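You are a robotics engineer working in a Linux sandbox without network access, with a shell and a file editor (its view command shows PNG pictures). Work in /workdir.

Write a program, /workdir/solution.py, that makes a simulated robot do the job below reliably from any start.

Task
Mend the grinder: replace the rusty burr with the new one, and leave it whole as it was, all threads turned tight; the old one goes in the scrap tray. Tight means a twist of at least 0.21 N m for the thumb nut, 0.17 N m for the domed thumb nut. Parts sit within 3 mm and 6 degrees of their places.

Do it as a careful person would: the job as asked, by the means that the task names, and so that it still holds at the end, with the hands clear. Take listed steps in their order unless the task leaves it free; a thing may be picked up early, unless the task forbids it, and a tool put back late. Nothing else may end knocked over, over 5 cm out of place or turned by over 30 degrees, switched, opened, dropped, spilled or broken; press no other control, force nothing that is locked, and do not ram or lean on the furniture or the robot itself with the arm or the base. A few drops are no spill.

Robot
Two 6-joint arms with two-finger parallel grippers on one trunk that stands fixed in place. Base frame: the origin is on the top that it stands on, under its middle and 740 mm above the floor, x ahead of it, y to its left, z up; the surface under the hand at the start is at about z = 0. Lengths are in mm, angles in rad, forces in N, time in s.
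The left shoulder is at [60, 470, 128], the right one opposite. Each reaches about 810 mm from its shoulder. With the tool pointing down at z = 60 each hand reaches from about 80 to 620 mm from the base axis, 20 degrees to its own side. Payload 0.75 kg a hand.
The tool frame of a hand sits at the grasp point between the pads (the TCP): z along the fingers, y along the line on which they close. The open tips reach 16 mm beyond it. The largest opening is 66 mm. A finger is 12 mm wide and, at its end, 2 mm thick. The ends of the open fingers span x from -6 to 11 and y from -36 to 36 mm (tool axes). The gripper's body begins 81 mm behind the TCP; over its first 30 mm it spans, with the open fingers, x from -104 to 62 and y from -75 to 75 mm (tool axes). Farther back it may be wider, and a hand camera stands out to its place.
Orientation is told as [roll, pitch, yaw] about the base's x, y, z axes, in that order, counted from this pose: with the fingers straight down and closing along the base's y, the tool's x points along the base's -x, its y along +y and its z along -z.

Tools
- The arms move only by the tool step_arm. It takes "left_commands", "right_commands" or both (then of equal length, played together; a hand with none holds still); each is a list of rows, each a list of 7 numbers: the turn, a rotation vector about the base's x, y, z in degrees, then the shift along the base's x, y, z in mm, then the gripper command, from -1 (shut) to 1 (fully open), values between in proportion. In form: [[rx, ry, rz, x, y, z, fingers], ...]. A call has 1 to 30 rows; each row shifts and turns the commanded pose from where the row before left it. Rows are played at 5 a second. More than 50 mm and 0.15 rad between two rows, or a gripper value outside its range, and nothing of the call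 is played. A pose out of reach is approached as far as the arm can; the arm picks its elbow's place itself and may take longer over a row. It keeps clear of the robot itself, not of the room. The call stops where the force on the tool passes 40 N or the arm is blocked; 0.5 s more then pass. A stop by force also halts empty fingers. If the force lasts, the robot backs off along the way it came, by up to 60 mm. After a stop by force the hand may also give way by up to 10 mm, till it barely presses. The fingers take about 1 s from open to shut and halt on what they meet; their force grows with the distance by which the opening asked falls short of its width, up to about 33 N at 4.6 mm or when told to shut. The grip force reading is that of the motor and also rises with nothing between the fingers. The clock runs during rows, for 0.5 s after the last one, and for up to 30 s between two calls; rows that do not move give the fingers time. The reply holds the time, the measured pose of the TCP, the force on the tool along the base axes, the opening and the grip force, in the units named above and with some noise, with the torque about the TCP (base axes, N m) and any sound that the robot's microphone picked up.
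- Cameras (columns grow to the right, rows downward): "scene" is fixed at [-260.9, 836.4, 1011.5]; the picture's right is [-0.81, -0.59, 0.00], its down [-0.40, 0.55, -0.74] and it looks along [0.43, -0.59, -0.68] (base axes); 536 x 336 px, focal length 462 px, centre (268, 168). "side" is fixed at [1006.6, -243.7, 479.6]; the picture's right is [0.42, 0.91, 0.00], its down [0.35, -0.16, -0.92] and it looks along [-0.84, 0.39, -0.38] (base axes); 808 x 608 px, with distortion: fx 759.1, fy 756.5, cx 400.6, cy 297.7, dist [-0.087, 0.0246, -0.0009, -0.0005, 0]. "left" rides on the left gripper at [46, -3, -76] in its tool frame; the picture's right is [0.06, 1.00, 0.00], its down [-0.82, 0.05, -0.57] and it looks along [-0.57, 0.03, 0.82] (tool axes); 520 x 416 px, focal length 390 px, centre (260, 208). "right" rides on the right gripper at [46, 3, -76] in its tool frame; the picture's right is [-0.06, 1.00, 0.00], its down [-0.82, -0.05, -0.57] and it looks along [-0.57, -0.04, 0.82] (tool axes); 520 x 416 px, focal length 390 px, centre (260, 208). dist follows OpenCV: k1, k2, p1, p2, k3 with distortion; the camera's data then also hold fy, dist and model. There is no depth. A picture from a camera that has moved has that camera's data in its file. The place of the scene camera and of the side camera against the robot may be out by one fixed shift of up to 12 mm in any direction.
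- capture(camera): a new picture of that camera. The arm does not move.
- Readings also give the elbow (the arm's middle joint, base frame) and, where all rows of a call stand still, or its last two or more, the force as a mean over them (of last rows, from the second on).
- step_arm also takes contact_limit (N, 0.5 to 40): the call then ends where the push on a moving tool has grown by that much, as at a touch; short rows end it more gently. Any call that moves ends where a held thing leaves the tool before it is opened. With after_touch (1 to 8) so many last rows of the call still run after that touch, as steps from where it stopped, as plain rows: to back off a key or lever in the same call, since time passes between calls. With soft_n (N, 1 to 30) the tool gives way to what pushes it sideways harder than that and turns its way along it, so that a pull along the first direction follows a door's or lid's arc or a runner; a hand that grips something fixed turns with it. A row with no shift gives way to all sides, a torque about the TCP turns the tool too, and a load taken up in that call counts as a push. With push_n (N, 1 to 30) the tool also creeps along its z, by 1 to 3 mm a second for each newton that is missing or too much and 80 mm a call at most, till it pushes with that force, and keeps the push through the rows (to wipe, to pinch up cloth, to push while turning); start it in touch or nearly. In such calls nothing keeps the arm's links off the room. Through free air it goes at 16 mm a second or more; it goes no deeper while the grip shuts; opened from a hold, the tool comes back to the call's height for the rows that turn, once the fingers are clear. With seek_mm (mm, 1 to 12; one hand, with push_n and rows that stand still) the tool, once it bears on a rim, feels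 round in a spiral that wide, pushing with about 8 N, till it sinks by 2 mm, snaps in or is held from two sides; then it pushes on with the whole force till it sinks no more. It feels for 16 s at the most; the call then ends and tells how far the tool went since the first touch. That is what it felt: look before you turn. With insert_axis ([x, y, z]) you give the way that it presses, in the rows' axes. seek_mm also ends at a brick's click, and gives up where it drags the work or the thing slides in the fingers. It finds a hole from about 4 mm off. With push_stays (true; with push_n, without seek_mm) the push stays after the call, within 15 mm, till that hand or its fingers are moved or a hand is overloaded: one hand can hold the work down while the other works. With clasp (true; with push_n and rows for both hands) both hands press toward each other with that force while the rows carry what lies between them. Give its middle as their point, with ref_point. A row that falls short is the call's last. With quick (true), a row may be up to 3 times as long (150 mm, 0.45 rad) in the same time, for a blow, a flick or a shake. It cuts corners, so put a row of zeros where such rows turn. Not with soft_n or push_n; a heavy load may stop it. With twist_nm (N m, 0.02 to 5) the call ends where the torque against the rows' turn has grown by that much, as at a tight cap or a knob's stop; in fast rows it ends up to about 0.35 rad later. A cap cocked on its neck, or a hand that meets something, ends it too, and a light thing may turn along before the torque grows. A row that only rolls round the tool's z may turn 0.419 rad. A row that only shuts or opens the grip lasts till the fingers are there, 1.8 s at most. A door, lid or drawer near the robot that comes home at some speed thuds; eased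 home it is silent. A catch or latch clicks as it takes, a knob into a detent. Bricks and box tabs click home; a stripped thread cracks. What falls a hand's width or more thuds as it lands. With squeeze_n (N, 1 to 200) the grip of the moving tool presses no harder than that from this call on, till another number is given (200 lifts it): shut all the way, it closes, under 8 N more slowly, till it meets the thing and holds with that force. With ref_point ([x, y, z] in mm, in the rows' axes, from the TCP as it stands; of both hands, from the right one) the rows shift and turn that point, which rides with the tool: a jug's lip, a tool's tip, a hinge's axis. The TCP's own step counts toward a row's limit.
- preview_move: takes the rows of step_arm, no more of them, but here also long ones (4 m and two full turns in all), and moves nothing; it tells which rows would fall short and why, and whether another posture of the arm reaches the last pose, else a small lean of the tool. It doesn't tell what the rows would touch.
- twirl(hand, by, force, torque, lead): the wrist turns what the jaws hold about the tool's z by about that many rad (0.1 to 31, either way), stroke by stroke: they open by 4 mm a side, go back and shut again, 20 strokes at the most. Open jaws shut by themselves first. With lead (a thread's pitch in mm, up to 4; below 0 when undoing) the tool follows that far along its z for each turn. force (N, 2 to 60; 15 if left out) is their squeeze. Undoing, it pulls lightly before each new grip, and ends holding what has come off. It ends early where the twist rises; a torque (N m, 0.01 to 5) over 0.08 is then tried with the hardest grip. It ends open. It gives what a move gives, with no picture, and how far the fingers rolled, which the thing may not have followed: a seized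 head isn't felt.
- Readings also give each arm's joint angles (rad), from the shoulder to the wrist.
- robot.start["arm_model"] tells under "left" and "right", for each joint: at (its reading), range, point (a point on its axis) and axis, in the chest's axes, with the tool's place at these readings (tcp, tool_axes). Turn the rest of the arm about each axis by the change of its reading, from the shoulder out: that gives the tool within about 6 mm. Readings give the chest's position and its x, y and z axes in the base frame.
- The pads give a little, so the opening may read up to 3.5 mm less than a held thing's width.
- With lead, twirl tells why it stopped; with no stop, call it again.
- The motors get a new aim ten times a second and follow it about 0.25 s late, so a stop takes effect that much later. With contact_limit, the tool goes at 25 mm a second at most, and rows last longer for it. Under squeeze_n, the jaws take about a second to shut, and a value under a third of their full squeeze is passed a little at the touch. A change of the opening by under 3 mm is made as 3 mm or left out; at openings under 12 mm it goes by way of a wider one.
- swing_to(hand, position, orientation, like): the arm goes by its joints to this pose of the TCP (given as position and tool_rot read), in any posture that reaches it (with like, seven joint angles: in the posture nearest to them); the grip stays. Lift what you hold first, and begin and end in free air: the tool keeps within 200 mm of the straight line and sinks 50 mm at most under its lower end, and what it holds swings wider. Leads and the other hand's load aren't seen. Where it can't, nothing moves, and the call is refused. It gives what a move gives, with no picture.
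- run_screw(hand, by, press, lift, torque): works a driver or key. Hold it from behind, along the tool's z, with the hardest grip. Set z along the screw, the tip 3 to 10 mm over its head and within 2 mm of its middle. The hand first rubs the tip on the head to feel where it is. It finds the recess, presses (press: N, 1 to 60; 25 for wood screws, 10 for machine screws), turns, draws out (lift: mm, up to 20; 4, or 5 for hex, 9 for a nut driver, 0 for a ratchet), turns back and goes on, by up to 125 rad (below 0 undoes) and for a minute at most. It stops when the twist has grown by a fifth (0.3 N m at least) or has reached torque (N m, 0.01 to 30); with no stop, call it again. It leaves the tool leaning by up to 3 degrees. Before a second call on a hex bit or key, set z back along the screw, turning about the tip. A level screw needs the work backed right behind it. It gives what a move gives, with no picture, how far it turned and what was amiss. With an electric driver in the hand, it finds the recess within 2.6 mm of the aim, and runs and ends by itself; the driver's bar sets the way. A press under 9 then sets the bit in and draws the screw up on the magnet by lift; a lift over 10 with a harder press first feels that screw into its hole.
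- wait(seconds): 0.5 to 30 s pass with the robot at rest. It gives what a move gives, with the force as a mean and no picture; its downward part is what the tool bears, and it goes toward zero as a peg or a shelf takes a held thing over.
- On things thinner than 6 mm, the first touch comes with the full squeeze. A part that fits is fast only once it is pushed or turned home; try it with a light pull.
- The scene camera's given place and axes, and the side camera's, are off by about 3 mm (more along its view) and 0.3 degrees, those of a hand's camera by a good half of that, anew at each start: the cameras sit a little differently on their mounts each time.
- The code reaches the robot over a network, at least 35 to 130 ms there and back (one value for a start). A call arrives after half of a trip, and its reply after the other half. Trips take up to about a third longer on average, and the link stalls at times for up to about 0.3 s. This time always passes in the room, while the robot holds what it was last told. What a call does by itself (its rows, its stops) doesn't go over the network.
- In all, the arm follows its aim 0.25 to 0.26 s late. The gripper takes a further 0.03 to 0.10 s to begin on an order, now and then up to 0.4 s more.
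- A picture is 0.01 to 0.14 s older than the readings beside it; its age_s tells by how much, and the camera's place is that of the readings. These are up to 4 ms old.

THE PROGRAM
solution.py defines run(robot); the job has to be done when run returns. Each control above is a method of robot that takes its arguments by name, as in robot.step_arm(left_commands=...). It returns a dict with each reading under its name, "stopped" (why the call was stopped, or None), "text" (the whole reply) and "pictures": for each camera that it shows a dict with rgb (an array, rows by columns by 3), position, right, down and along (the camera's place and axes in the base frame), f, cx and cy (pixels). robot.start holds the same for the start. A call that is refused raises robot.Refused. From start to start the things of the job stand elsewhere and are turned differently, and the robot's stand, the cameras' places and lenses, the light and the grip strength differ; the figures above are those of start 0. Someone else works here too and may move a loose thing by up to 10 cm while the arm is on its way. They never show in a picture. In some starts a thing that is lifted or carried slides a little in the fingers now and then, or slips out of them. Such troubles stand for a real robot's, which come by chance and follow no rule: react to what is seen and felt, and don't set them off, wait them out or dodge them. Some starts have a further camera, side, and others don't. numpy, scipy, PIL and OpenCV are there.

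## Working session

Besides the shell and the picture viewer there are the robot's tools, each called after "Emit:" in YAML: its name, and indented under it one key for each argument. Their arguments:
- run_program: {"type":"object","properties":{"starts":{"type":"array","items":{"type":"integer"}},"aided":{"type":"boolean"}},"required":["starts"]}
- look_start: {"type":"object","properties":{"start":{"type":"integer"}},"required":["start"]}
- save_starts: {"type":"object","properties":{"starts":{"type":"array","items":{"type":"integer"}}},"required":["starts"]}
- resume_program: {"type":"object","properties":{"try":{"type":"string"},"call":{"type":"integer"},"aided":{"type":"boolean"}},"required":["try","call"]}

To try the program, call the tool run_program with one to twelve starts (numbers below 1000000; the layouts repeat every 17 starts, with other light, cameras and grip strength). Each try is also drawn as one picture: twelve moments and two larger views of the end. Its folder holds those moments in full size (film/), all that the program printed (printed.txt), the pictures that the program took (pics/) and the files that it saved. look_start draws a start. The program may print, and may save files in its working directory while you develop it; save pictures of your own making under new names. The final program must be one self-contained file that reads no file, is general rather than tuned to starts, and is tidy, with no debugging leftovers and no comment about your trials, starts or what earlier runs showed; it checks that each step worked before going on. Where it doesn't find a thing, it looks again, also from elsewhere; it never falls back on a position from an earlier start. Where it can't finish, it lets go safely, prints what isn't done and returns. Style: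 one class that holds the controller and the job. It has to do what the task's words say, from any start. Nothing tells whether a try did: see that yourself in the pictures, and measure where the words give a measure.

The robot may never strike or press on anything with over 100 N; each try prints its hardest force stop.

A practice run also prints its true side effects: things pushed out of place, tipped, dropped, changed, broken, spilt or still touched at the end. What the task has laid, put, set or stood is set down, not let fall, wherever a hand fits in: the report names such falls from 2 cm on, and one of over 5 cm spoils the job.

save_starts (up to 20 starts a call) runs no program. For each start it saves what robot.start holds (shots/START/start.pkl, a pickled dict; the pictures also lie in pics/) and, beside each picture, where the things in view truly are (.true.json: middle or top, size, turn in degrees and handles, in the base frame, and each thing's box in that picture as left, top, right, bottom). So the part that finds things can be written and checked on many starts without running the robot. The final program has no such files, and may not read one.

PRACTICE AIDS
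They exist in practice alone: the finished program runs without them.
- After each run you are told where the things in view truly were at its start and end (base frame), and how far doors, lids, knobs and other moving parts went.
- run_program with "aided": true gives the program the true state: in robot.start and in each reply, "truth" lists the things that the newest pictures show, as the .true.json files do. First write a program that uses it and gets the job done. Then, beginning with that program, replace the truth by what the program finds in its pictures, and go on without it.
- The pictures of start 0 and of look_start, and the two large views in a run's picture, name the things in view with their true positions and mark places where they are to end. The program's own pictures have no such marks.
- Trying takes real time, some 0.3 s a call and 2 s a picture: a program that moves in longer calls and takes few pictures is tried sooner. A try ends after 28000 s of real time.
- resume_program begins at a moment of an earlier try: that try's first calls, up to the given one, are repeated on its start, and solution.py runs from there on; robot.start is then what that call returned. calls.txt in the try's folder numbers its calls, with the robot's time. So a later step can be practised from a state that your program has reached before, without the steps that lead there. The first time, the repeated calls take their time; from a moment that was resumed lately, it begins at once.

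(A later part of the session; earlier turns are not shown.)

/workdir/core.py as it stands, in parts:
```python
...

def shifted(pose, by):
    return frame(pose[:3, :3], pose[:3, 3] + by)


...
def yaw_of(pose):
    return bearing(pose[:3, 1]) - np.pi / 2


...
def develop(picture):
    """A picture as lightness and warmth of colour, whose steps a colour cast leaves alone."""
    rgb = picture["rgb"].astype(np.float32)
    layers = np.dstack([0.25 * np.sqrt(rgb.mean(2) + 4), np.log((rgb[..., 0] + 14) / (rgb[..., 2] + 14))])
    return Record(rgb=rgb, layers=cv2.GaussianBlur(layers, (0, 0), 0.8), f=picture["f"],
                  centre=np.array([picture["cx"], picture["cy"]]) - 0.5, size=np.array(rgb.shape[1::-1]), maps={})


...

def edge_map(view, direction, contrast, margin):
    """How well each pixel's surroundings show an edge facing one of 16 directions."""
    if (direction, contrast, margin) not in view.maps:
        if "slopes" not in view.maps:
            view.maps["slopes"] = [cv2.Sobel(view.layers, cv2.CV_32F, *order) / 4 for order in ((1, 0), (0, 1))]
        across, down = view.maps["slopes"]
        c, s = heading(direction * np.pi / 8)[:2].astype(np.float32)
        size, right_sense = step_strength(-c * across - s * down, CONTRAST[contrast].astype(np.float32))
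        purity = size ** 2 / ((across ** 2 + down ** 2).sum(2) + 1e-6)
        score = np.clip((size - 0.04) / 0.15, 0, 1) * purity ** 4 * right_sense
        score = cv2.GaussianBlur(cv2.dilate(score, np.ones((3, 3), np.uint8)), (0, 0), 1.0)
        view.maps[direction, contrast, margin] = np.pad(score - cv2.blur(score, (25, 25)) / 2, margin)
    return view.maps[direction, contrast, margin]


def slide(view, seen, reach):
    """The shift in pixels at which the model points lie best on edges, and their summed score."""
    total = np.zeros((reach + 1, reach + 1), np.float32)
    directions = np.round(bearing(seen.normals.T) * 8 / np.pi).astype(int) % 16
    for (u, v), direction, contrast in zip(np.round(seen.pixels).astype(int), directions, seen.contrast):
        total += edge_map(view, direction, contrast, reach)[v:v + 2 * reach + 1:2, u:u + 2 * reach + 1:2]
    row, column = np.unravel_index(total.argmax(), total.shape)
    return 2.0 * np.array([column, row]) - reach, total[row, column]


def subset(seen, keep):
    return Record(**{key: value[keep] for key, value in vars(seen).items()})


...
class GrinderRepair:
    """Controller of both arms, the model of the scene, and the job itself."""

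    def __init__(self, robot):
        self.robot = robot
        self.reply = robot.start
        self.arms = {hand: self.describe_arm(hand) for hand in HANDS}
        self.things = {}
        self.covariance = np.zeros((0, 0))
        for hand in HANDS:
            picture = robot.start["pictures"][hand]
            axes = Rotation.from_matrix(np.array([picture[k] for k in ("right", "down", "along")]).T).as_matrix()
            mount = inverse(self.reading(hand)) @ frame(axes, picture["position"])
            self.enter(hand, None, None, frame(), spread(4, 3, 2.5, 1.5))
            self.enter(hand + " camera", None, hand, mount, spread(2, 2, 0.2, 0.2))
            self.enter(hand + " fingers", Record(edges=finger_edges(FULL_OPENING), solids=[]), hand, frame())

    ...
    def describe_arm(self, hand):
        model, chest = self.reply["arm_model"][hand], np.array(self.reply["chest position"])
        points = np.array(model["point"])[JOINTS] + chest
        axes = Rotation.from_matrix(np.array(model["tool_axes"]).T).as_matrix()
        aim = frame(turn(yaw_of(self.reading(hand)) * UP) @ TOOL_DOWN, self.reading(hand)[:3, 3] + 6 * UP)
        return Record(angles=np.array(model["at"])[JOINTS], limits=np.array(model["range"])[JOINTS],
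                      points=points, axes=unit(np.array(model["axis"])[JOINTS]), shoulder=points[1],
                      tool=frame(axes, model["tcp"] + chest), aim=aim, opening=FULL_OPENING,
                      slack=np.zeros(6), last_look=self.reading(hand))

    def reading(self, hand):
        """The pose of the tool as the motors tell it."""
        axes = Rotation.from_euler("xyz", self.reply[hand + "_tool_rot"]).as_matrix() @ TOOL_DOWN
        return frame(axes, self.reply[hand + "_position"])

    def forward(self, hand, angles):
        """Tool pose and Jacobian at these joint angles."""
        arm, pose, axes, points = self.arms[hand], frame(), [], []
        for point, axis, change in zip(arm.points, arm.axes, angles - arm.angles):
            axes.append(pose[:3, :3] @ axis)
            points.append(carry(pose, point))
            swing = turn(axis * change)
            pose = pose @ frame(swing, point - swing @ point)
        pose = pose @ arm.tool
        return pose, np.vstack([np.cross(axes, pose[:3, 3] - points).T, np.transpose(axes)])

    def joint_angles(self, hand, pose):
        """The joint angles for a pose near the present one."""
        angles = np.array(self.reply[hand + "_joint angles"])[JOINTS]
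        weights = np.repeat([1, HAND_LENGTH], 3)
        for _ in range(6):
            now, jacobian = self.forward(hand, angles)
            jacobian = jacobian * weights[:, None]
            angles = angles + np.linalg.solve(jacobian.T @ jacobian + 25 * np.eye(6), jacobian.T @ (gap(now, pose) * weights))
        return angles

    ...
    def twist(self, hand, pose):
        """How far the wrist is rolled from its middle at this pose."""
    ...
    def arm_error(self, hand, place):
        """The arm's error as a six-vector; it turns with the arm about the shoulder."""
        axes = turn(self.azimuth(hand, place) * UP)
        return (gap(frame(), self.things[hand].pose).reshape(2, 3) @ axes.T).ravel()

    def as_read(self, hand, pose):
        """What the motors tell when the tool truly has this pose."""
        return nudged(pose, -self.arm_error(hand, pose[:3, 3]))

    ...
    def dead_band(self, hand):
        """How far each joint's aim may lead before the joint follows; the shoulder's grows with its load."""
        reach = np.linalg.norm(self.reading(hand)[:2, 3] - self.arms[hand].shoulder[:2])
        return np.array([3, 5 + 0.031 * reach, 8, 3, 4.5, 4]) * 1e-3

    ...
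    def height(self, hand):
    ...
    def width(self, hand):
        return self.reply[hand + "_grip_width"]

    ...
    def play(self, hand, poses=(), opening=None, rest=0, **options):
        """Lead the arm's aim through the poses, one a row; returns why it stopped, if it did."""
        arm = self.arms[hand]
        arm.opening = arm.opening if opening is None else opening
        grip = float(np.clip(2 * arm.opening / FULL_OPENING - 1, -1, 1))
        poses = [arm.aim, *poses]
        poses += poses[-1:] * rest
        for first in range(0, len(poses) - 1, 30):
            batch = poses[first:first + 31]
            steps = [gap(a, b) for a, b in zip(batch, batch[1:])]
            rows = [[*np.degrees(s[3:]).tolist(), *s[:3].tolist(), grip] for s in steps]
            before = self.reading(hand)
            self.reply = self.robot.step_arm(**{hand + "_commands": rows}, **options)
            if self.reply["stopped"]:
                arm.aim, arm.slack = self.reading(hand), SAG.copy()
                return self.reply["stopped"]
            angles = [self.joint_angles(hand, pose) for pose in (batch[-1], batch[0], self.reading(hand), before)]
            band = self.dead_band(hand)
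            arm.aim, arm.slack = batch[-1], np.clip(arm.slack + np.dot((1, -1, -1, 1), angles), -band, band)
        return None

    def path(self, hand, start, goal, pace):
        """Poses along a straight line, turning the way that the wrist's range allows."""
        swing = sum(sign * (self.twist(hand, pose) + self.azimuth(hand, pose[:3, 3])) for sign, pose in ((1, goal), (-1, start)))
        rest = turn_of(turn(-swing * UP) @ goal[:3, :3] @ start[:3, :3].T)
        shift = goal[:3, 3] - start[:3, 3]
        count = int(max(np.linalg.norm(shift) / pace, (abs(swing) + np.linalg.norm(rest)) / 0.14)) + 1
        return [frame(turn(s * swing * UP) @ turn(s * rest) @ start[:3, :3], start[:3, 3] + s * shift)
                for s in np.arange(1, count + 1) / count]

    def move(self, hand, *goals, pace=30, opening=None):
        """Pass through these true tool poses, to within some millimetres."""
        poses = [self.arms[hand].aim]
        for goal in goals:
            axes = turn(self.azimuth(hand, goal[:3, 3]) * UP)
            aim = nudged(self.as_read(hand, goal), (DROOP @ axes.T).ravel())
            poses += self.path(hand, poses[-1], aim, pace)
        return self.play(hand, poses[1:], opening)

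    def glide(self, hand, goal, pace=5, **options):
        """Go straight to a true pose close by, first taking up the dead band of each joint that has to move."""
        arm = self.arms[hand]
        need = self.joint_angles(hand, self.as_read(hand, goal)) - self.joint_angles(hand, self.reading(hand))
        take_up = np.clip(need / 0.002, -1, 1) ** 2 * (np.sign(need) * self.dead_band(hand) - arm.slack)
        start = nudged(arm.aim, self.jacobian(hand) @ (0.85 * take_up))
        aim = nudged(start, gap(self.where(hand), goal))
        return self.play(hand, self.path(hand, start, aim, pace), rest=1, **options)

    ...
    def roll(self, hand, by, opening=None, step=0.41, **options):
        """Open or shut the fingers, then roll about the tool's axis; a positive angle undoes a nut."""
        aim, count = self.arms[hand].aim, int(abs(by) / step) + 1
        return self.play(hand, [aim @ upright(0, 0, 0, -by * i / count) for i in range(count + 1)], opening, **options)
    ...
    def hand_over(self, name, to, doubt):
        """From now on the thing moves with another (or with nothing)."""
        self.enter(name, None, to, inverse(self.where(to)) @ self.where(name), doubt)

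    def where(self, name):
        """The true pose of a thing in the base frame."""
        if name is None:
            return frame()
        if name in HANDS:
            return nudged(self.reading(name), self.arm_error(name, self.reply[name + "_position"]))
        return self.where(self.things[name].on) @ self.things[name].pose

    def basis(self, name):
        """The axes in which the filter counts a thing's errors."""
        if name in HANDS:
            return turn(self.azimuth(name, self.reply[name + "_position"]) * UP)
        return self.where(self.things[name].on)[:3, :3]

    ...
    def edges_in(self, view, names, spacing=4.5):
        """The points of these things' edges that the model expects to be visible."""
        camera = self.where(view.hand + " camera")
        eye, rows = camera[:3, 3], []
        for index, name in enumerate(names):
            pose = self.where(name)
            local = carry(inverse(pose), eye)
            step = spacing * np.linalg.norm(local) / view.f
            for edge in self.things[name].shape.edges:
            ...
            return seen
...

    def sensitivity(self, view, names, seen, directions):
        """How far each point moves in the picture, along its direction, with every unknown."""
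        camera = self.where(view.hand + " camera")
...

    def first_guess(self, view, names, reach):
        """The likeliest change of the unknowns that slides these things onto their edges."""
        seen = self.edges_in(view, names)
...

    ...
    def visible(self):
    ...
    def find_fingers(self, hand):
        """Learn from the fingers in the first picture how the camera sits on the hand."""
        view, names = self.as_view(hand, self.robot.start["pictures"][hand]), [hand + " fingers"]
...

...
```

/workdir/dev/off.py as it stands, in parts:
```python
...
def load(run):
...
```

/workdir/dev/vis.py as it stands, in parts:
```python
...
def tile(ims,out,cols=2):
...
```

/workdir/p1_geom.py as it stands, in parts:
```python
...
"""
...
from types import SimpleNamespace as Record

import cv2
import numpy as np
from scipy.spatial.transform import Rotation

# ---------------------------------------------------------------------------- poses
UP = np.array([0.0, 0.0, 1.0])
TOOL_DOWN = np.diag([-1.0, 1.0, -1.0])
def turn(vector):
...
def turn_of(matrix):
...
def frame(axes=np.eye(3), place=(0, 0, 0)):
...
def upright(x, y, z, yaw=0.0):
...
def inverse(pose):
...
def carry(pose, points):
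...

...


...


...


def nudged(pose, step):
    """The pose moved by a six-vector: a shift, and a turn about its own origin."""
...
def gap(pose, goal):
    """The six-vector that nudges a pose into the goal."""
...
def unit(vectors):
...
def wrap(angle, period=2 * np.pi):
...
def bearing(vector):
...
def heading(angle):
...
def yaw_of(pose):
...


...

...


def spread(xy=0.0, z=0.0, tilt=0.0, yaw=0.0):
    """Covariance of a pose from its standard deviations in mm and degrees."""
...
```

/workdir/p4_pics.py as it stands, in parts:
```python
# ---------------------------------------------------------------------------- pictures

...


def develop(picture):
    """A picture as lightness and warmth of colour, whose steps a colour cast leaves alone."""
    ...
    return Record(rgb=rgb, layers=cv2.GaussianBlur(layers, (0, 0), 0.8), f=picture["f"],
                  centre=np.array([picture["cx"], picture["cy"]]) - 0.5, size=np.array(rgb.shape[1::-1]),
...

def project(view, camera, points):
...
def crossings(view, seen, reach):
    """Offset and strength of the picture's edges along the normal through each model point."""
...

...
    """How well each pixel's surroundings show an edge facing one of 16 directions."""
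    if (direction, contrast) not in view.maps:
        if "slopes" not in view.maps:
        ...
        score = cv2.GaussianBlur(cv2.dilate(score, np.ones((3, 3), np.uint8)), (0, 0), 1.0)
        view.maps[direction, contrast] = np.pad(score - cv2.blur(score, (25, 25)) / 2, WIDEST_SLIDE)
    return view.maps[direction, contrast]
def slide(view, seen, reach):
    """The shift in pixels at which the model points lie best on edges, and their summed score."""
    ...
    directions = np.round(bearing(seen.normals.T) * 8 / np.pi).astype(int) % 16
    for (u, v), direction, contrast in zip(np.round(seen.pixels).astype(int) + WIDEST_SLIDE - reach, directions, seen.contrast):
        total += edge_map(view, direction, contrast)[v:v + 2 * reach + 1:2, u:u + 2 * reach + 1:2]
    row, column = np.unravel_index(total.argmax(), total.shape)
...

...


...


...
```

```bash
cd /workdir && mkdir -p old && cp p[0-9]_*.py core.py solution.py dev/dbg.py old/ && python3 - <<'P'
s=open('p1_geom.py').read()
s=s.replace('''from types import SimpleNamespace as Record

import cv2
import numpy as np
from scipy.interpolate import CubicSpline
''','''from functools import partial
from types import SimpleNamespace as Record

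import cv2
import numpy as np
''')
s=s.replace('''def shifted(pose, by):
    return frame(pose[:3, :3], pose[:3, 3] + by)
''','''def raised(poses, by):
    poses = np.array(poses)
    poses[..., 2, 3] += by
    return poses


def pitched(angle):
    return frame(turn((0, angle, 0)))


def swung(pose, vector, about):
    """The pose turned by a rotation vector about a point."""
    return frame(turn(vector), about - turn(vector) @ about) @ pose
''')
s=s.replace('''    return bearing(pose[:3, 1]) - np.pi / 2''','''    return np.arctan2(-pose[..., 0, 1], pose[..., 1, 1])''')
s=s.replace('''def spread(''','''def apart(a, b):
    """Level distance between places."""
    return np.linalg.norm(np.asarray(a)[..., :2] - np.asarray(b)[..., :2], axis=-1)


def spread(''')
open('p1_geom.py','w').write(s)
P
cat > p2_shapes.py <<'P'
# ---------------------------------------------------------------------------- shapes

# How the inner side of an edge differs from its outer side, as (lightness, warmth of colour).
ANY, LIGHT, DARK, WARM, COLD = range(5)
CONTRAST = np.array([(0, 0), (1, 0), (-1, 0), (0, 1), (0, -1)], float)


def line(start, end, outward, contrast=ANY):
    return "line", contrast, np.array(start, float), np.array(end, float), np.array(outward, float)


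def circle(radius, z, contrast=ANY, x=0, y=0):
    """A level circle; a negative radius is the rim of a hole."""
    return "circle", contrast, np.array([x, y, z], float), radius


def outline(profile, contrast=ANY, x=0, y=0):
    """The outline and sharp rims of a round body, from its (radius, z) profile, bottom first."""
    return "outline", contrast, np.array([x, y, 0.0]), np.array(profile, float)


def rectangle(half_x, half_y, z, contrast=ANY, side=1):
    corners = [(-half_x, -half_y, z), (half_x, -half_y, z), (half_x, half_y, z), (-half_x, half_y, z)]
    return [line(corners[i], corners[(i + 1) % 4], side * heading((i - 1) * np.pi / 2), contrast) for i in range(4)]


def block(half_x, half_y, low, high, x=0, y=0):
    return "block", np.array([x, y, (low + high) / 2]), np.array([half_x, half_y, (high - low) / 2])


def drum(radius, low, high, x=0, y=0):
    return "drum", np.array([x, y, (low + high) / 2]), np.array([radius, radius, (high - low) / 2])


def trace(edge, eye, step):
    """Points along an edge as seen from the eye, with its direction and outward side at each."""
    kind, _, at, *rest = edge
    if kind == "line":
        count = int(np.linalg.norm(rest[0] - at) / step) + 1
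        points = at + np.outer((np.arange(count) + 0.5) / count, rest[0] - at)
        return points, np.tile(unit(rest[0] - at), (count, 1)), np.tile(rest[1], (count, 1))
    if kind == "circle":
        angles = np.linspace(0, 2 * np.pi, max(10, int(2 * np.pi * abs(rest[0]) / step)), endpoint=False)
        radial = np.stack([np.cos(angles), np.sin(angles), 0 * angles], 1)
        return at + abs(rest[0]) * radial, radial[:, [1, 0, 2]] * (-1, 1, 0), np.sign(rest[0]) * radial
    profile, eye, pieces = rest[0], eye - at, []
    normals = unit(np.diff(profile, axis=0)[:, ::-1] * (1, -1))
    facing = (normals * ((0, eye[2]) - profile[:-1])).sum(1)
    for i, (out, up) in enumerate(normals):
        if abs(facing[i]) < abs(out) * np.hypot(*eye[:2]):
            for angle in bearing(eye) + np.arccos(-facing[i] / out / np.hypot(*eye[:2])) * np.array([-1, 1]):
                axes = np.array([heading(angle), UP])
                pieces.append(trace(line(*(at + profile[i:i + 2] @ axes), (out, up) @ axes), eye, step))
        if i:
            points, along, radial = trace(circle(*profile[i], ANY, *at[:2]), eye, step)
            below, above = (normals[k, 0] * (radial @ eye) + facing[k] > 0 for k in (i - 1, i))
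            keep = (below ^ above) | (below & (normals[i - 1] @ normals[i] < 0.5))
            middle = normals[i - 1] + normals[i]
            pieces.append((points[keep], along[keep], middle[0] * radial[keep] + middle[1] * UP))
    return [np.concatenate(column) for column in zip(np.zeros((3, 0, 3)), *pieces)]


def hidden(solids, points, eye):
    """Which points have one of the solids between them and the eye."""
    reach = np.linalg.norm(eye - points, axis=1)
    rays = unit(eye - points)
    rays[np.abs(rays) < 1e-9] = 1e-9
    blocked = np.zeros(len(points), bool)
    for kind, centre, half in solids:
        off = points - centre
        a, b = (-half - off) / rays, (half - off) / rays
        enter, leave = np.minimum(a, b).max(1), np.maximum(a, b).min(1)
        if kind == "drum":
            level, middle = (rays[:, :2] ** 2).sum(1), -(off * rays)[:, :2].sum(1)
            chord = np.sqrt(np.maximum(middle ** 2 - level * ((off[:, :2] ** 2).sum(1) - half[0] ** 2), 0))
            enter, leave = np.maximum((middle - chord) / level, enter), np.minimum((middle + chord) / level, leave)
        blocked |= np.minimum(leave, reach) > np.maximum(enter, 0) + 0.3
    return blocked


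def distance_to(solids, points):
    """Roughly how far each point lies outside the solids; below zero it is inside."""
    distance = np.full(len(points), np.inf)
    for kind, centre, half in solids:
        off = np.abs(points - centre)
        if kind == "drum":
            off[:, :2] = np.hypot(off[:, :1], off[:, 1:2])
        distance = np.minimum(distance, (off - half).max(1))
    return distance


def surface(solids, step=6.0):
    """Points spread over the solids' surfaces."""
    clouds = [np.zeros((0, 3))]
    for kind, centre, half in solids:
        grid = np.stack(np.meshgrid(*[np.linspace(-1, 1, int(2 * h / step) + 2) for h in half]), -1).reshape(-1, 3)
        grid = grid[np.abs(grid).max(1) > 0.999]
        if kind == "drum":
            grid[:, :2] = unit(grid[:, :2]) * np.abs(grid[:, :2]).max(1, keepdims=True)
        clouds.append(centre + grid * half)
    return np.concatenate(clouds)


def make_shape(edges=(), solids=(), period=0.0, rests=(frame(),), **grip):
    """Edges to see a thing by, solids that it fills, the turn that leaves it the same, and how it can lie."""
    cloud = surface(solids)
    middle = (cloud.min(0) + cloud.max(0)) / 2 if solids else np.zeros(3)
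    return Record(edges=edges, solids=solids, cloud=cloud, middle=middle, period=period, rests=rests,
                  size=np.linalg.norm(cloud - middle, axis=1).max(initial=0), **grip)


def finger_edges(opening):
    """The straight outlines of both fingers, in the tool's frame."""
    edges = []
    for side in (-1, 1):
        def spot(x, out, z):
            return x, side * (opening / 2 + out), z
        edges += [line(spot(-1.9, 0.2, 17.1), spot(-17.1, 4.45, -25), (-1, 0, 0)),
                  line(spot(7.0, 0.2, 17.1), spot(-1.9, 0.2, 17.1), (0, -side, 0)),
                  line(spot(8.2, 1.6, 17.1), spot(13.5, 13.9, -10), (1, 0, 0))]
    return edges


def distance_to_hand(points, least, most):
    """How far points, in the tool's frame, lie outside the hand at openings from least to most.

    The fingers are taken as stouter than they are, the more so the farther from their tips.
    """
    x, y, up = points[:, 0], np.abs(points[:, 1]), FINGER_TIP - points[:, 2]
    fingers = np.max([y - most / 2 - 2 - 0.46 * up, least / 2 - y, x - 8.2 - 0.25 * up, -1.9 - 0.4 * up - x, -up, up - 100], 0)
    return np.minimum(fingers, distance_to(PALM, points))


FINGER_TIP = 17.0
PAD = 12.5
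PALM = [block(88, 92, -200, -76, x=-21), block(30, 32, -110, -58, x=48)]
PALM_POINTS = surface(PALM, 60)

P
cat > p3_models.py <<'P'
# ---------------------------------------------------------------------------- the things of the job

BOARD_TOP = 12.0
BOARD_HALF = np.array([400.0, 155.0])
TRAY_FLOOR = 4.0
LID_TOP = 90.0
STUDS = (-64.0, 64.0)
THREAD_PITCH = 1.0
THREAD_TURNS = 6.0
MAST = surface([drum(50, 0, 70, x=60), drum(25, 70, 600, x=60)], 15)


def tipped(*degrees):
    return tuple(pitched(angle) for angle in np.radians(degrees))


# A part also has: its width between the pads, the opening to approach it with, and the height
# above its foot at which the pads take it.
SHAPES = {
    "board": make_shape(rectangle(390, 145.3, 0, WARM, side=-1), period=np.pi),
    "peg": make_shape([outline([(0, 0), (5.5, 0), (5.5, 9), (0, 9)], WARM)], [drum(5, 0, 8.5)]),
    "tray": make_shape(
        rectangle(55, 45, 20, WARM),
        [block(3, 44, 0, 18, x=x) for x in (-51, 51)] + [block(54, 3, 0, 18, y=y) for y in (-41, 41)], np.pi),
    "body": make_shape(
        rectangle(83.6, 55.6, -1, WARM) + rectangle(78, 50, -75, WARM) + rectangle(3.9, 3.9, 75)
        + [outline([(0, 0), (32, 0), (32, 3), (28, 3)], COLD), outline([(6, 0), (6, 62)]),
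           outline([(3, 76), (3, 82), (1.9, 83.2), (0, 83.2)])]
        + [outline([(0, 0), (7.8, 0), (7.8, 20), (3, 20)], DARK, x) for x in STUDS]
        + [outline([(3, 20), (3, 30), (2, 31), (0, 31)], LIGHT, x) for x in STUDS],
        [block(82, 54, -8, -1.5), block(77, 49, -78, -1.5), block(89, 59, -78, -76),
         drum(5.8, 0, 63.5), block(3.5, 3.5, 63, 74.5), drum(2.7, 75, 82)]
        + [drum(radius, 0, top, x) for x in STUDS for radius, top in ((7.4, 19.5), (2.7, 29.7))], 2 * np.pi),
    "burr": make_shape(
        [outline([(0, 0), (16.7, 0), (16.7, 8), (10.3, 26), (0, 26)]), circle(-6.6, 26, LIGHT), circle(-6.6, 0, LIGHT)],
        [drum(16, 0.3, 8), drum(12.5, 8, 17), drum(9.7, 17, 25.6)], rests=tipped(0, 30, 110, 180),
        width=32.5, opening=42, pad=6.3),
    "ring": make_shape(
        [outline([(0, 0), (26.8, 0), (26.8, 19.4), (0, 19.4)]), circle(-13.5, 20), circle(-20, 0)],
        [drum(26.3, 0.3, 19)], rests=tipped(0, 90, 180), width=52.8, opening=66, pad=12),
    "hopper": make_shape(
        [circle(29.05, 40), circle(-26.7, 40, LIGHT), circle(10.6, 40, LIGHT), circle(-6.6, 40, LIGHT), circle(-18, 0)]
        + rectangle(76.7, 13.2, 4, WARM) + rectangle(76.7, 13.2, 0, WARM)[::2] + [circle(-3.6, 4, ANY, x) for x in STUDS],
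        [drum(28, 0.3, 39.5), block(76, 12.7, 0.3, 3.6)], np.pi,
        rests=(frame(), frame(turn((np.pi / 2, 0, 0))), pitched(np.pi)), width=56.5, opening=66, pad=32),
    "nut": make_shape(
        [outline([(0, 0), (14.1, 0), (14.1, 17), (0, 17)]), circle(-3, 17, LIGHT), circle(-3, 0, LIGHT)],
        [drum(13.5, 0.3, 16.6)], rests=tipped(0, 90), width=26.3, opening=37, pad=11.5),
    "crank": make_shape(
        [edge for z in (0, 12) for edge in rectangle(10.6, 10.6, z) + rectangle(4.6, 4.6, z, side=-1)]
        + [line((side * 6.4, -11, 5.8), (side * 6.4, -75, 5.8), (side, 0, 0)) for side in (-1, 1)]
        + [outline([(5, 14), (9.9, 17), (10.9, 24), (10.6, 31), (7.1, 35), (0, 36)], WARM, y=-70.2)],
        [block(10.3, 10.3, 0.3, 11.6), block(6, 33, 0.5, 5.3, y=-43), drum(9.5, 17, 32, y=-70), drum(5, 5, 35.5, y=-70)],
        2 * np.pi, rests=(frame(), *tipped(90, -90), frame(turn((2.8, 0, 0)))), width=20.7, opening=36, pad=6.5),
    "cap": make_shape(
        [outline([(0, 0), (12.5, 0), (12.7, 9), (12.3, 13.5), (10, 17.8), (5.6, 20.7), (0, 21.5)]), circle(-3, 0, LIGHT)],
        [drum(12, 0.3, 13), drum(9.3, 13, 17.5), drum(4, 17.5, 20.5)], rests=tipped(0, 90, 180),
        width=24, opening=34, pad=7),
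}


def make_part(shape, seat, pin_top, ledges=(), tight=None):
    """A part of the grinder. Its seat, the top of the pin that it goes over, and the heights at
    which it can catch on its way down are counted from the middle of the lid; a nut is tight at
    the given twist."""
    return Record(shape=SHAPES[shape], seat=frame(place=seat), pin_top=pin_top, ledges=ledges, tight=tight)


PARTS = {
    "rusty burr": make_part("burr", (0, 0, 0), 83),
    "new burr": make_part("burr", (0, 0, 0), 83, (75, 64)),
    "ring": make_part("ring", (0, 0, 0), 83, (3,)),
    "hopper": make_part("hopper", (0, 0, 20), 83, (43, 32)),
    "first nut": make_part("nut", (STUDS[0], 0, 24), 31, tight=0.21),
    "second nut": make_part("nut", (STUDS[1], 0, 24), 31, tight=0.21),
    "crank": make_part("crank", (0, 0, 64), 83, (75,)),
    "domed nut": make_part("cap", (0, 0, 76), 83, tight=0.17),
}
ABOVE_THE_BURR = ("ring", "hopper", "first nut", "second nut", "crank", "domed nut")


P
python3 - <<'P'
s=open('/workdir/p4_pics.py').read()
s=s.replace('''def edge_map(view, direction, contrast, margin):''','''def edge_map(view, direction, contrast):''')
s=s.replace("(direction, contrast, margin) not in","(direction, contrast) not in").replace("view.maps[direction, contrast, margin]","view.maps[direction, contrast]").replace("/ 2, margin)","/ 2, WIDEST_SLIDE)")
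s=s.replace('''np.round(seen.pixels).astype(int), directions, seen.contrast):
        total += edge_map(view, direction, contrast, reach)[''','''np.round(seen.pixels).astype(int) + WIDEST_SLIDE - reach, directions, seen.contrast):
        total += edge_map(view, direction, contrast)[''')
s=s.replace("pictures\n\ndef develop","pictures\n\nWIDEST_SLIDE = 64\n\n\ndef develop")
open('/workdir/p4_pics.py','w').write(s)
P
cat > p5_arm.py <<'P'
# ---------------------------------------------------------------------------- the robot

HANDS = ("left", "right")
JOINTS = [0, 1, 3, 4, 5, 6]
SAG = np.array([0, 10, 12, 0, -3, 0]) * 1e-3
DROOP = np.array([(2, 0, 8), (0, -0.018, 0)])
FULL_OPENING = 66.0
FULL_SQUEEZE = 200
ARM_LENGTH = 606.0
HAND_LENGTH = 200.0
LONGEST_STRETCH = 595.0
WIDEST_TWIST = 2.75
ATTEMPTS = 5


class Setback(Exception):
    """A step went wrong in a way that is worth another try."""


class GrinderRepair:
    """Controller of both arms, the model of the scene, and the job itself."""

    def __init__(self, robot):
        self.robot = robot
        self.reply = robot.start
        self.arms = {hand: self.describe_arm(hand) for hand in HANDS}
        self.things = {}
        self.covariance = np.zeros((0, 0))
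        self.keep_off = []
        self.tightened = set()
        for hand in HANDS:
            picture = robot.start["pictures"][hand]
            axes = Rotation.from_matrix(np.array([picture[k] for k in ("right", "down", "along")]).T).as_matrix()
            mount = inverse(self.reading(hand)) @ frame(axes, picture["position"])
            self.add(hand, make_shape())
            self.add(hand + " camera", make_shape())
            self.add(hand + " fingers", make_shape(finger_edges(FULL_OPENING)))
            self.enter(hand, None, frame(), spread(4, 3, 2.5, 1.5))
            self.enter(hand + " camera", hand, mount, spread(2, 2, 0.2, 0.2))
            self.things[hand + " fingers"].on = hand
        for name in ("board", "peg", "tray", "body", *PARTS):
            self.add(name, PARTS[name].shape if name in PARTS else SHAPES[name])

    # ------------------------------------------------------------------------ kinematics

    def describe_arm(self, hand):
        model, chest = self.reply["arm_model"][hand], np.array(self.reply["chest position"])
        points = np.array(model["point"])[JOINTS] + chest
        axes = Rotation.from_matrix(np.array(model["tool_axes"]).T).as_matrix()
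        aim = frame(turn(yaw_of(self.reading(hand)) * UP) @ TOOL_DOWN, self.reading(hand)[:3, 3] + 6 * UP)
        return Record(angles=np.array(model["at"])[JOINTS], points=points, axes=unit(np.array(model["axis"])[JOINTS]),
                      shoulder=points[1], tool=frame(axes, model["tcp"] + chest), aim=aim, slack=np.zeros(6),
                      opening=FULL_OPENING, wide=FULL_OPENING, last_look=self.reading(hand), drag=[5.0], idle=False)

    def reading(self, hand):
        """The pose of the tool as the motors tell it."""
        axes = Rotation.from_euler("xyz", self.reply[hand + "_tool_rot"]).as_matrix() @ TOOL_DOWN
        return frame(axes, self.reply[hand + "_position"])

    def width(self, hand):
        return self.reply[hand + "_grip_width"]

    def upward_force(self, hand):
        return self.reply[hand + "_force"][2]

    def forward(self, hand, angles):
        """Tool pose and Jacobian at these joint angles."""
        arm, pose, axes, points = self.arms[hand], frame(), [], []
        for point, axis, change in zip(arm.points, arm.axes, angles - arm.angles):
            axes.append(pose[:3, :3] @ axis)
            points.append(carry(pose, point))
            pose = pose @ swung(frame(), axis * change, point)
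        pose = pose @ arm.tool
        return pose, np.vstack([np.cross(axes, pose[:3, 3] - points).T, np.transpose(axes)])

    def joint_angles(self, hand, pose):
        """The joint angles for a pose near the present one."""
        angles = np.array(self.reply[hand + "_joint angles"])[JOINTS]
        weights = np.repeat([1, HAND_LENGTH], 3)
        for _ in range(6):
            now, jacobian = self.forward(hand, angles)
            jacobian = jacobian * weights[:, None]
            angles = angles + np.linalg.solve(jacobian.T @ jacobian + 25 * np.eye(6), jacobian.T @ (gap(now, pose) * weights))
        return angles

    def jacobian(self, hand):
        return self.forward(hand, np.array(self.reply[hand + "_joint angles"])[JOINTS])[1]

    def azimuth(self, hand, place):
        return bearing(np.asarray(place)[:2] - self.arms[hand].shoulder[:2])

    def nearer_hand(self, place):
        return min(HANDS, key=lambda hand: apart(place, self.arms[hand].shoulder))

    def posture(self, hand, poses):
        """The arm's stretch, and the bend and twist of its wrist, at these true tool poses."""
        error = gap(frame(), self.things[hand].pose)
        error = error[:3] + np.cross(error[3:], HAND_LENGTH * UP)
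        pointing = poses[..., :3, 2]
        wrist = poses[..., :3, 3] - HAND_LENGTH * pointing - self.arms[hand].shoulder
        out, up = apart(wrist, (0, 0)) - error[0], wrist[..., 2] - error[2]
        stretch, azimuth = np.hypot(out, up), np.arctan2(wrist[..., 1], wrist[..., 0])
        forearm = np.arctan2(out, up) + np.arccos(np.minimum(stretch / ARM_LENGTH, 1))
        outward = pointing[..., 0] * np.cos(azimuth) + pointing[..., 1] * np.sin(azimuth)
        bend = np.arccos(np.clip(np.sin(forearm) * outward + np.cos(forearm) * pointing[..., 2], -1, 1))
        return Record(stretch=stretch, bend=bend, azimuth=azimuth, twist=wrap(yaw_of(poses) - azimuth))

    def strain(self, hand, poses):
        """How awkward these true tool poses are for the arm; infinite where it can't take them."""
        arm = self.posture(hand, poses)
        lean = np.degrees(np.arccos(np.clip(-poses[..., 2, 2], -1, 1)))
        cost = (np.maximum(arm.stretch - 540, 0) / 30) ** 2 + (arm.twist / 1.5) ** 2 + lean / 6 + 60 * np.abs(poses[..., 2, 1])
        able = ((arm.stretch > 215) & (arm.stretch <= LONGEST_STRETCH) & (arm.bend < 2.1) & (arm.bend > 0.35)
                & (np.abs(arm.twist) <= WIDEST_TWIST) & (lean < 56))
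        return np.where(able, cost, np.inf)

    def within_reach(self, hand, pose, about=None):
        """The pose, leant outward about a point (the pads, if none is given) as far as the arm's length asks."""
        about = carry(pose, (0, 0, PAD)) if about is None else about
        step = np.radians(0.5) * heading(self.azimuth(hand, about) - np.pi / 2)
        for _ in range(80):
            arm = self.posture(hand, pose)
            if arm.stretch <= LONGEST_STRETCH and arm.bend < 2.1:
                break
            pose = swung(pose, step, about)
        return pose

    def arm_error(self, hand, place):
        """The arm's error as a six-vector; it turns with the arm about the shoulder."""
        axes = turn(self.azimuth(hand, place) * UP)
        return (gap(frame(), self.things[hand].pose).reshape(2, 3) @ axes.T).ravel()

    def as_read(self, hand, pose):
        """What the motors tell when the tool truly has this pose."""
        return nudged(pose, -self.arm_error(hand, pose[:3, 3]))

    def aim_for(self, hand, reading):
        """The aim at which the sagging arm comes to rest near this reading."""
        return nudged(reading, (DROOP @ turn(self.azimuth(hand, reading[:3, 3]) * UP).T).ravel())

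    def dead_band(self, hand):
        """How far each joint's aim may lead before the joint follows; the shoulder's grows with its load."""
        reach = apart(self.reading(hand)[:3, 3], self.arms[hand].shoulder)
        return np.array([3, 5 + 0.031 * reach, 8, 3, 4.5, 4]) * 1e-3

    # ------------------------------------------------------------------------ moving

    def play(self, hand, poses=(), opening=None, rest=0, **options):
        """Lead the arm's aim through the poses, one a row; returns whether a rise in twist ended that."""
        arm = self.arms[hand]
        arm.opening, arm.idle = arm.opening if opening is None else opening, False
        grip = float(np.clip(2 * arm.opening / FULL_OPENING - 1, -1, 1))
        poses = [arm.aim, *poses]
        poses += poses[-1:] * rest
        for first in range(0, len(poses) - 1, 30):
            batch = poses[first:first + 31]
            steps = [gap(a, b) for a, b in zip(batch, batch[1:])]
            rows = [[*np.degrees(s[3:]).tolist(), *s[:3].tolist(), grip] for s in steps]
            before = self.reading(hand)
            self.reply = self.robot.step_arm(**{hand + "_commands": rows}, **options)
            stop = self.reply["stopped"] or next((key for key in self.reply if "out of reach" in key), None)
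            if stop:
                arm.aim, arm.slack = self.reading(hand), SAG.copy()
                if "twist_nm" in options and "torque" in stop:
                    return True
                raise Setback(stop)
            angles = [self.joint_angles(hand, pose) for pose in (batch[-1], batch[0], self.reading(hand), before)]
            band = self.dead_band(hand)
            arm.aim, arm.slack = batch[-1], np.clip(arm.slack + np.dot((1, -1, -1, 1), angles), -band, band)
        return False

    def path(self, hand, start, goal, pace):
        """Poses along a straight line, turning the way that the wrist's range allows."""
        ends = self.posture(hand, np.array([start, goal]))
        swing = np.diff(ends.twist + ends.azimuth)[0]
        lean = turn_of(turn(-swing * UP) @ goal[:3, :3] @ start[:3, :3].T)
        shift = goal[:3, 3] - start[:3, 3]
        count = int(max(np.linalg.norm(shift) / pace, (abs(swing) + np.linalg.norm(lean)) / 0.13)) + 1
        return [frame(turn(s * swing * UP) @ turn(s * lean) @ start[:3, :3], start[:3, 3] + s * shift)
                for s in np.arange(1, count + 1) / count]

    def move(self, hand, *goals, pace=32, opening=None):
        """Pass through these true tool poses, to within some millimetres."""
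        poses = [self.arms[hand].aim]
        for goal in goals:
            poses += self.path(hand, poses[-1], self.aim_for(hand, self.as_read(hand, goal)), pace)
        self.play(hand, poses[1:], opening)
        miss = gap(self.where(hand), goals[-1])
        if np.linalg.norm(miss[:3]) > 20 or np.linalg.norm(miss[3:]) > 0.08:
            self.arms[hand].aim = self.aim_for(hand, self.reading(hand))
            self.settle(hand, goals[-1], 4, 6, pace=15)

    def glide(self, hand, goal, pace=5):
        """Go straight to a true pose close by, first taking up the dead band of each joint that has to move."""
        arm = self.arms[hand]
        need = self.joint_angles(hand, self.as_read(hand, goal)) - self.joint_angles(hand, self.reading(hand))
        take_up = np.clip(need / 0.002, -1, 1) ** 2 * (np.sign(need) * self.dead_band(hand) - arm.slack)
        start = nudged(arm.aim, self.jacobian(hand) @ (0.85 * take_up))
        aim = nudged(start, gap(self.where(hand), goal))
        self.play(hand, self.path(hand, start, aim, pace), rest=1)

    def settle(self, hand, goal, level=0.5, height=1.5, pace=8):
        """Bring the tool to a true pose close by, to within so much sideways and in height."""
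        for _ in range(6):
            miss = gap(self.where(hand), goal)
            if np.hypot(*miss[:2]) < level and abs(miss[2]) < height and np.linalg.norm(miss[3:]) < 0.01 + 0.01 * level:
                return
            self.glide(hand, goal, pace)
            if self.upward_force(hand) > 22:
                raise Setback("the hand has met something")

    def ease(self, hand, up=0.0):
        """Keep the arm where it is, with no joint straining against its friction."""
        arm = self.arms[hand]
        self.play(hand, [raised(nudged(arm.aim, -self.jacobian(hand) @ arm.slack), up)])

    def shut(self, hand, squeeze):
        self.play(hand, opening=0, rest=1, squeeze_n=squeeze)

    def roll(self, hand, by, opening=None, step=0.4, **options):
        """Open or shut the fingers, then roll about the tool's axis; a positive angle undoes a nut."""
        aim, count = self.arms[hand].aim, int(abs(by) / step) + 1
        return self.play(hand, [aim @ upright(0, 0, 0, -by * i / count) for i in range(count + 1)], opening, **options)

P
cat > p6_see.py <<'P'
    # ------------------------------------------------------------------------ the model of the scene

    def add(self, name, shape):
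        size = len(self.covariance)
        self.covariance = np.pad(self.covariance, (0, 6))
        self.things[name] = Record(slot=slice(size, size + 6), shape=shape, on=None, pose=frame(), known=False)

    def enter(self, name, on, pose, doubt):
        """Start afresh with a thing, from its pose relative to what it is on."""
        thing = self.things[name]
        thing.on, thing.pose, thing.known = on, pose, True
        self.covariance[thing.slot], self.covariance[:, thing.slot] = 0, 0
        self.doubt(name, doubt)

    def doubt(self, name, more):
        """Add to the uncertainty of a thing, in the axes of what it is on."""
        slot = self.things[name].slot
        self.covariance[slot, slot] += more

    def hand_over(self, name, to, doubt):
        """From now on the thing moves with another (or with nothing)."""
        self.enter(name, to, inverse(self.where(to)) @ self.where(name), doubt)

    def forget(self, name):
        self.hand_over(name, None, spread())
        for member in self.family(name):
            self.things[member].known = False

    def where(self, name):
        """The true pose of a thing in the base frame."""
        if name is None:
            return frame()
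        if name in HANDS:
            return nudged(self.reading(name), self.arm_error(name, self.reply[name + "_position"]))
        return self.where(self.things[name].on) @ self.things[name].pose

    def middle(self, name):
        return carry(self.where(name), self.things[name].shape.middle)

    def basis(self, name):
        """The axes in which the filter counts a thing's errors."""
        if name in HANDS:
            return turn(self.azimuth(name, self.reply[name + "_position"]) * UP)
        return self.where(self.things[name].on)[:3, :3]

    def chain(self, name):
        """A thing, what it is on, what that is on, and so on."""
        return [] if name is None else [name] + self.chain(self.things[name].on)

    def family(self, name):
        """A thing and all that is on it."""
        return [member for member in self.things if name in self.chain(member)]

    def known(self):
        return [name for name, thing in self.things.items() if thing.known and thing.shape.edges]

    def held(self, hand):
        return next((name for name in PARTS if self.things[name].on == hand), None)

    def poses(self):
        return {name: thing.pose for name, thing in self.things.items()}

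    def correct(self, poses, change):
        for name, thing in self.things.items():
            thing.pose = nudged(poses[name], change[thing.slot])

    # ------------------------------------------------------------------------ seeing

    def photograph(self, hand):
        """Take a picture; whatever may have shifted since the last one becomes less certain."""
        arm, now = self.arms[hand], self.reading(hand)
        travel = gap(arm.last_look, now)
        drift = min(0.25 + 0.012 * np.linalg.norm(travel[:3]) + 0.4 * np.linalg.norm(travel[3:]), 2.5)
        self.doubt(hand, spread(drift, drift, 0.06 + 0.15 * drift, 0.1 + 0.15 * drift))
        self.doubt("body", spread(0.2, 0, 0, 0.15))
        if self.held(hand):
            self.doubt(self.held(hand), slip(min(drift, 1.2)))
        arm.last_look = now
        return self.as_view(hand, self.robot.capture(camera=hand)["pictures"][hand])

    def as_view(self, hand, picture):
        view = develop(picture)
        view.hand, view.opening = hand, self.width(hand)
        camera, view.fingers = self.things[hand + " camera"].pose, np.zeros(view.rgb.shape[:2], np.uint8)
        edges = finger_edges(view.opening)
        for finger in (edges[:3], edges[3:]):
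            tips = project(view, camera, [end for edge in finger for end in edge[2:4]])
            far = [tips[i] + 700 * unit(tips[i + 1] - tips[i]) for i in (0, 4)]
            cv2.fillConvexPoly(view.fingers, cv2.convexHull(np.vstack([tips, far]).astype(np.int32)), 1)
        view.fingers = cv2.dilate(view.fingers, np.ones((11, 11), np.uint8))
        return view

    def in_sight(self, view, points, border=3, past=()):
        """Which points are in the picture, and hidden by neither the fingers nor a known thing."""
        camera = self.where(view.hand + " camera")
        eye, pixels = camera[:3, 3], project(view, camera, points)
        sight = ((points - eye) @ camera[:3, 2] > 20) & (pixels > border).all(1) & (pixels < view.size - 1 - border).all(1)
        if view.hand + " fingers" in past or not sight.any():
            return sight
        points, pixels = points[sight], pixels[sight].astype(int)
        _, y, z = carry(inverse(self.where(view.hand)), points).T
        between = (z < FINGER_TIP) & (np.abs(y) < view.opening / 2 + 0.1 * np.minimum(FINGER_TIP - z, 40) - 0.5)
        blocked, rays = (view.fingers[pixels[:, 1], pixels[:, 0]] > 0) & ~between, unit(points - eye)
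        for name in {*self.known(), *past}:
            shape, pose = self.things[name].shape, self.where(name)
            towards = carry(pose, shape.middle) - eye
            if (rays @ towards).max() ** 2 > towards @ towards - shape.size ** 2:
                blocked |= hidden(shape.solids, carry(inverse(pose), points), carry(inverse(pose), eye))
        sight[sight] = ~blocked
        return sight

    def edges_in(self, view, names, spacing=4.5):
        """The points of these things' edges that the model expects to be visible."""
        camera, rows = self.where(view.hand + " camera"), []
        for index, name in enumerate(names):
            pose = self.where(name)
            eye = carry(inverse(pose), camera[:3, 3])
            for edge in self.things[name].shape.edges:
                points, along, outward = trace(edge, eye, spacing * max(np.linalg.norm(eye), 80) / view.f)
                rows.append((carry(pose, points), along @ pose[:3, :3].T, outward @ pose[:3, :3].T,
                             np.full(len(points), edge[1]), np.full(len(points), index)))
        columns = [np.concatenate(column) for column in zip(*rows)]
        sight = self.in_sight(view, columns[0], past=names)
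        points, along, outward, contrast, owner = (column[sight] for column in columns)
        pixels = project(view, camera, points)
        normals = unit(project(view, camera, points + 0.1 * along) - pixels)[:, ::-1] * (1, -1)
        normals *= np.copysign(1, ((project(view, camera, points + 0.1 * outward) - pixels) * normals).sum(1))[:, None]
        return Record(points=points, pixels=pixels, normals=normals, contrast=contrast, owner=owner)

    def sensitivity(self, view, names, seen, directions):
        """How far each point moves in the picture, along its direction, with every unknown."""
        camera = self.where(view.hand + " camera")
        local = carry(inverse(camera), seen.points)
        slope = np.c_[directions, -(directions * local[:, :2]).sum(1) / local[:, 2]] * view.f / local[:, 2:]
        slope = slope @ camera[:3, :3].T
        jacobian = np.zeros((len(local), len(self.covariance)))
        movers = [(seen.owner == i, name, 1) for i, name in enumerate(names)]
        for rows, name, sign in movers + [(np.ones(len(local), bool), view.hand + " camera", -1)]:
            for link in self.chain(name) if rows.any() else ():
                axes, lever = self.basis(link), seen.points[rows] - self.where(link)[:3, 3]
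                jacobian[rows, self.things[link].slot] += sign * np.c_[slope[rows] @ axes, np.cross(lever, slope[rows]) @ axes]
        return jacobian

    def first_guess(self, view, names, reach):
        """The likeliest change of the unknowns that slides these things onto their edges."""
        seen = self.edges_in(view, names)
        if len(seen.points) < 12:
            return None
        shift, _ = slide(view, seen, reach)
        jacobian = np.array([self.sensitivity(view, names, seen, np.tile(axis, (len(seen.points), 1))).mean(0) for axis in np.eye(2)])
        return self.covariance @ jacobian.T @ np.linalg.solve(jacobian @ self.covariance @ jacobian.T + np.eye(2), shift)

    def fit(self, view, names, change=None, widest=12.0):
        """Fit the things' edges to the picture and update the filter; notes in the view how well each fits."""
        size, before = len(self.covariance), self.poses()
        change = np.zeros(size) if change is None else change
        for share, least in ((1.3, 2.5), (1.0, 2.5), (0.7, 2), (0.45, 2), (0.3, 1.5), (0.15, 1.2), (0, 1), (0, 1)):
            self.correct(before, change)
            seen = self.edges_in(view, names)
            if len(seen.points) < 6:
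                self.correct(before, 0 * change)
                return
            jacobian = self.sensitivity(view, names, seen, seen.normals)
            expected = np.sqrt(np.maximum(((jacobian @ self.covariance) * jacobian).sum(1), 0))
            width = np.maximum(share * np.minimum(expected, widest), least)
            offsets, strength = crossings(view, seen, int(2.5 * width.max()) + 1)
            votes = strength * np.exp(-0.5 * (offsets / width[:, None]) ** 2)
            total = votes.sum(1)
            residual = (votes * offsets).sum(1) / (total + 1e-9)
            weighted = jacobian.T * total / (total + 0.15) / (1.5 + width) ** 2
            information = weighted @ jacobian
            gain = np.linalg.solve(np.eye(size) + self.covariance @ information, self.covariance)
            change = gain @ (weighted @ residual + information @ change)
        self.correct(before, change)
        self.covariance = (gain + gain.T) / 2
        view.hits.update({name: np.minimum(2 * total[seen.owner == i], 1) for i, name in enumerate(names)})

    def find_fingers(self, hand):
        """Learn from the fingers in the first picture how the camera sits on the hand."""
        view, names = self.as_view(hand, self.robot.start["pictures"][hand]), [hand + " fingers"]
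        self.fit(view, names, self.first_guess(view, names, 24), widest=6)

    def look(self, hand, *watched):
        """Take a picture and bring the model up to date, following watched things that have moved a little."""
        view, names = self.photograph(hand), self.known()
        if not names:
            return view
        before, covariance, slot = self.poses(), self.covariance, self.things[hand].slot
        if covariance[slot, slot][3, 3] > np.radians(1.2) ** 2:
            self.fit(view, names, self.first_guess(view, names, 56), widest=8)
            return view
        self.fit(view, names)
        strayed = [name for name in dict.fromkeys(("body", self.held(hand), *watched)) if name in names and missing(view, name)]
        if strayed:
            self.correct(before, np.zeros(len(covariance)))
            self.covariance = covariance
            for name in strayed:
                self.follow(view, name)
            self.fit(view, names)
        return view

    def follow(self, view, name):
        """Find a thing again close to where it was."""
        thing, pose, middle = self.things[name], self.where(name), self.middle(name)
        if thing.on in HANDS:
            turns = [angle * self.where(thing.on)[:3, 1] for angle in np.radians(np.arange(-24, 25, 6))]
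        else:
            turns = [angle * UP for angle in np.radians(np.arange(-15, 16, 3) if thing.shape.period else [0])]
        stayed = self.match(view, name, [pose], 4)
        moved = self.match(view, name, [swung(pose, vector, middle) for vector in turns], WIDEST_SLIDE)
        if moved and moved[0].score > max(LIKELY, stayed[0].score + 0.08 if stayed else 0):
            thing.pose = inverse(self.where(thing.on)) @ moved[0].pose
            self.doubt(name, slip(3) if thing.on in HANDS else spread(3, 0, 0, 3))

    def match(self, view, name, poses, reach):
        """Slide a thing level from each pose to where it lies best on the picture's edges; best first."""
        thing, camera, found = self.things[name], self.where(view.hand + " camera"), []
        kept, eye = thing.pose, camera[:3, 3]
        for pose in poses:
            thing.pose = inverse(self.where(thing.on)) @ pose
            seen = self.edges_in(view, self.family(name), 6)
            if len(seen.points) >= 10:
                shift, total = slide(view, seen, reach)
                anchor = seen.points.mean(0)
                ray = camera[:3, :3] @ np.append((project(view, camera, anchor) + shift - view.centre) / view.f, 1)
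                way = eye + ray * (anchor[2] - eye[2]) / ray[2] - anchor
                found.append(Record(score=total / (len(seen.points) + 8), pose=frame(place=way) @ pose))
        thing.pose = kept
        return sorted(found, key=lambda guess: -guess.score)

P
python3 - <<'P'
s=open('/workdir/p4_pics.py').read()
s=s.replace("size=np.array(rgb.shape[1::-1]), maps={})","size=np.array(rgb.shape[1::-1]),\n                  maps={}, hits={})")
s=s[:s.index("def subset")]+'''def support(view, name):
    """The share of a thing's edges that the picture bears out."""
    hits = view.hits.get(name, np.zeros(0))
    return hits.sum() / (len(hits) + 4)


def missing(view, name):
    """Whether a thing should be plain to see in the picture, and isn't."""
    return len(view.hits.get(name, ())) >= 30 and support(view, name) < 0.4


def slip(size):
    """Covariance of a thing that may have slid between the pads by about so much, in the tool's axes."""
    return np.diag((size * np.r_[0.8, 0.2, 0.8, np.radians([0.3, 1.5, 0.3])]) ** 2)


'''
s=s.replace("WIDEST_SLIDE = 64\n","WIDEST_SLIDE = 64\nLIKELY = 0.2\n")
open('/workdir/p4_pics.py','w').write(s)
P
```

```text
(no output)
```

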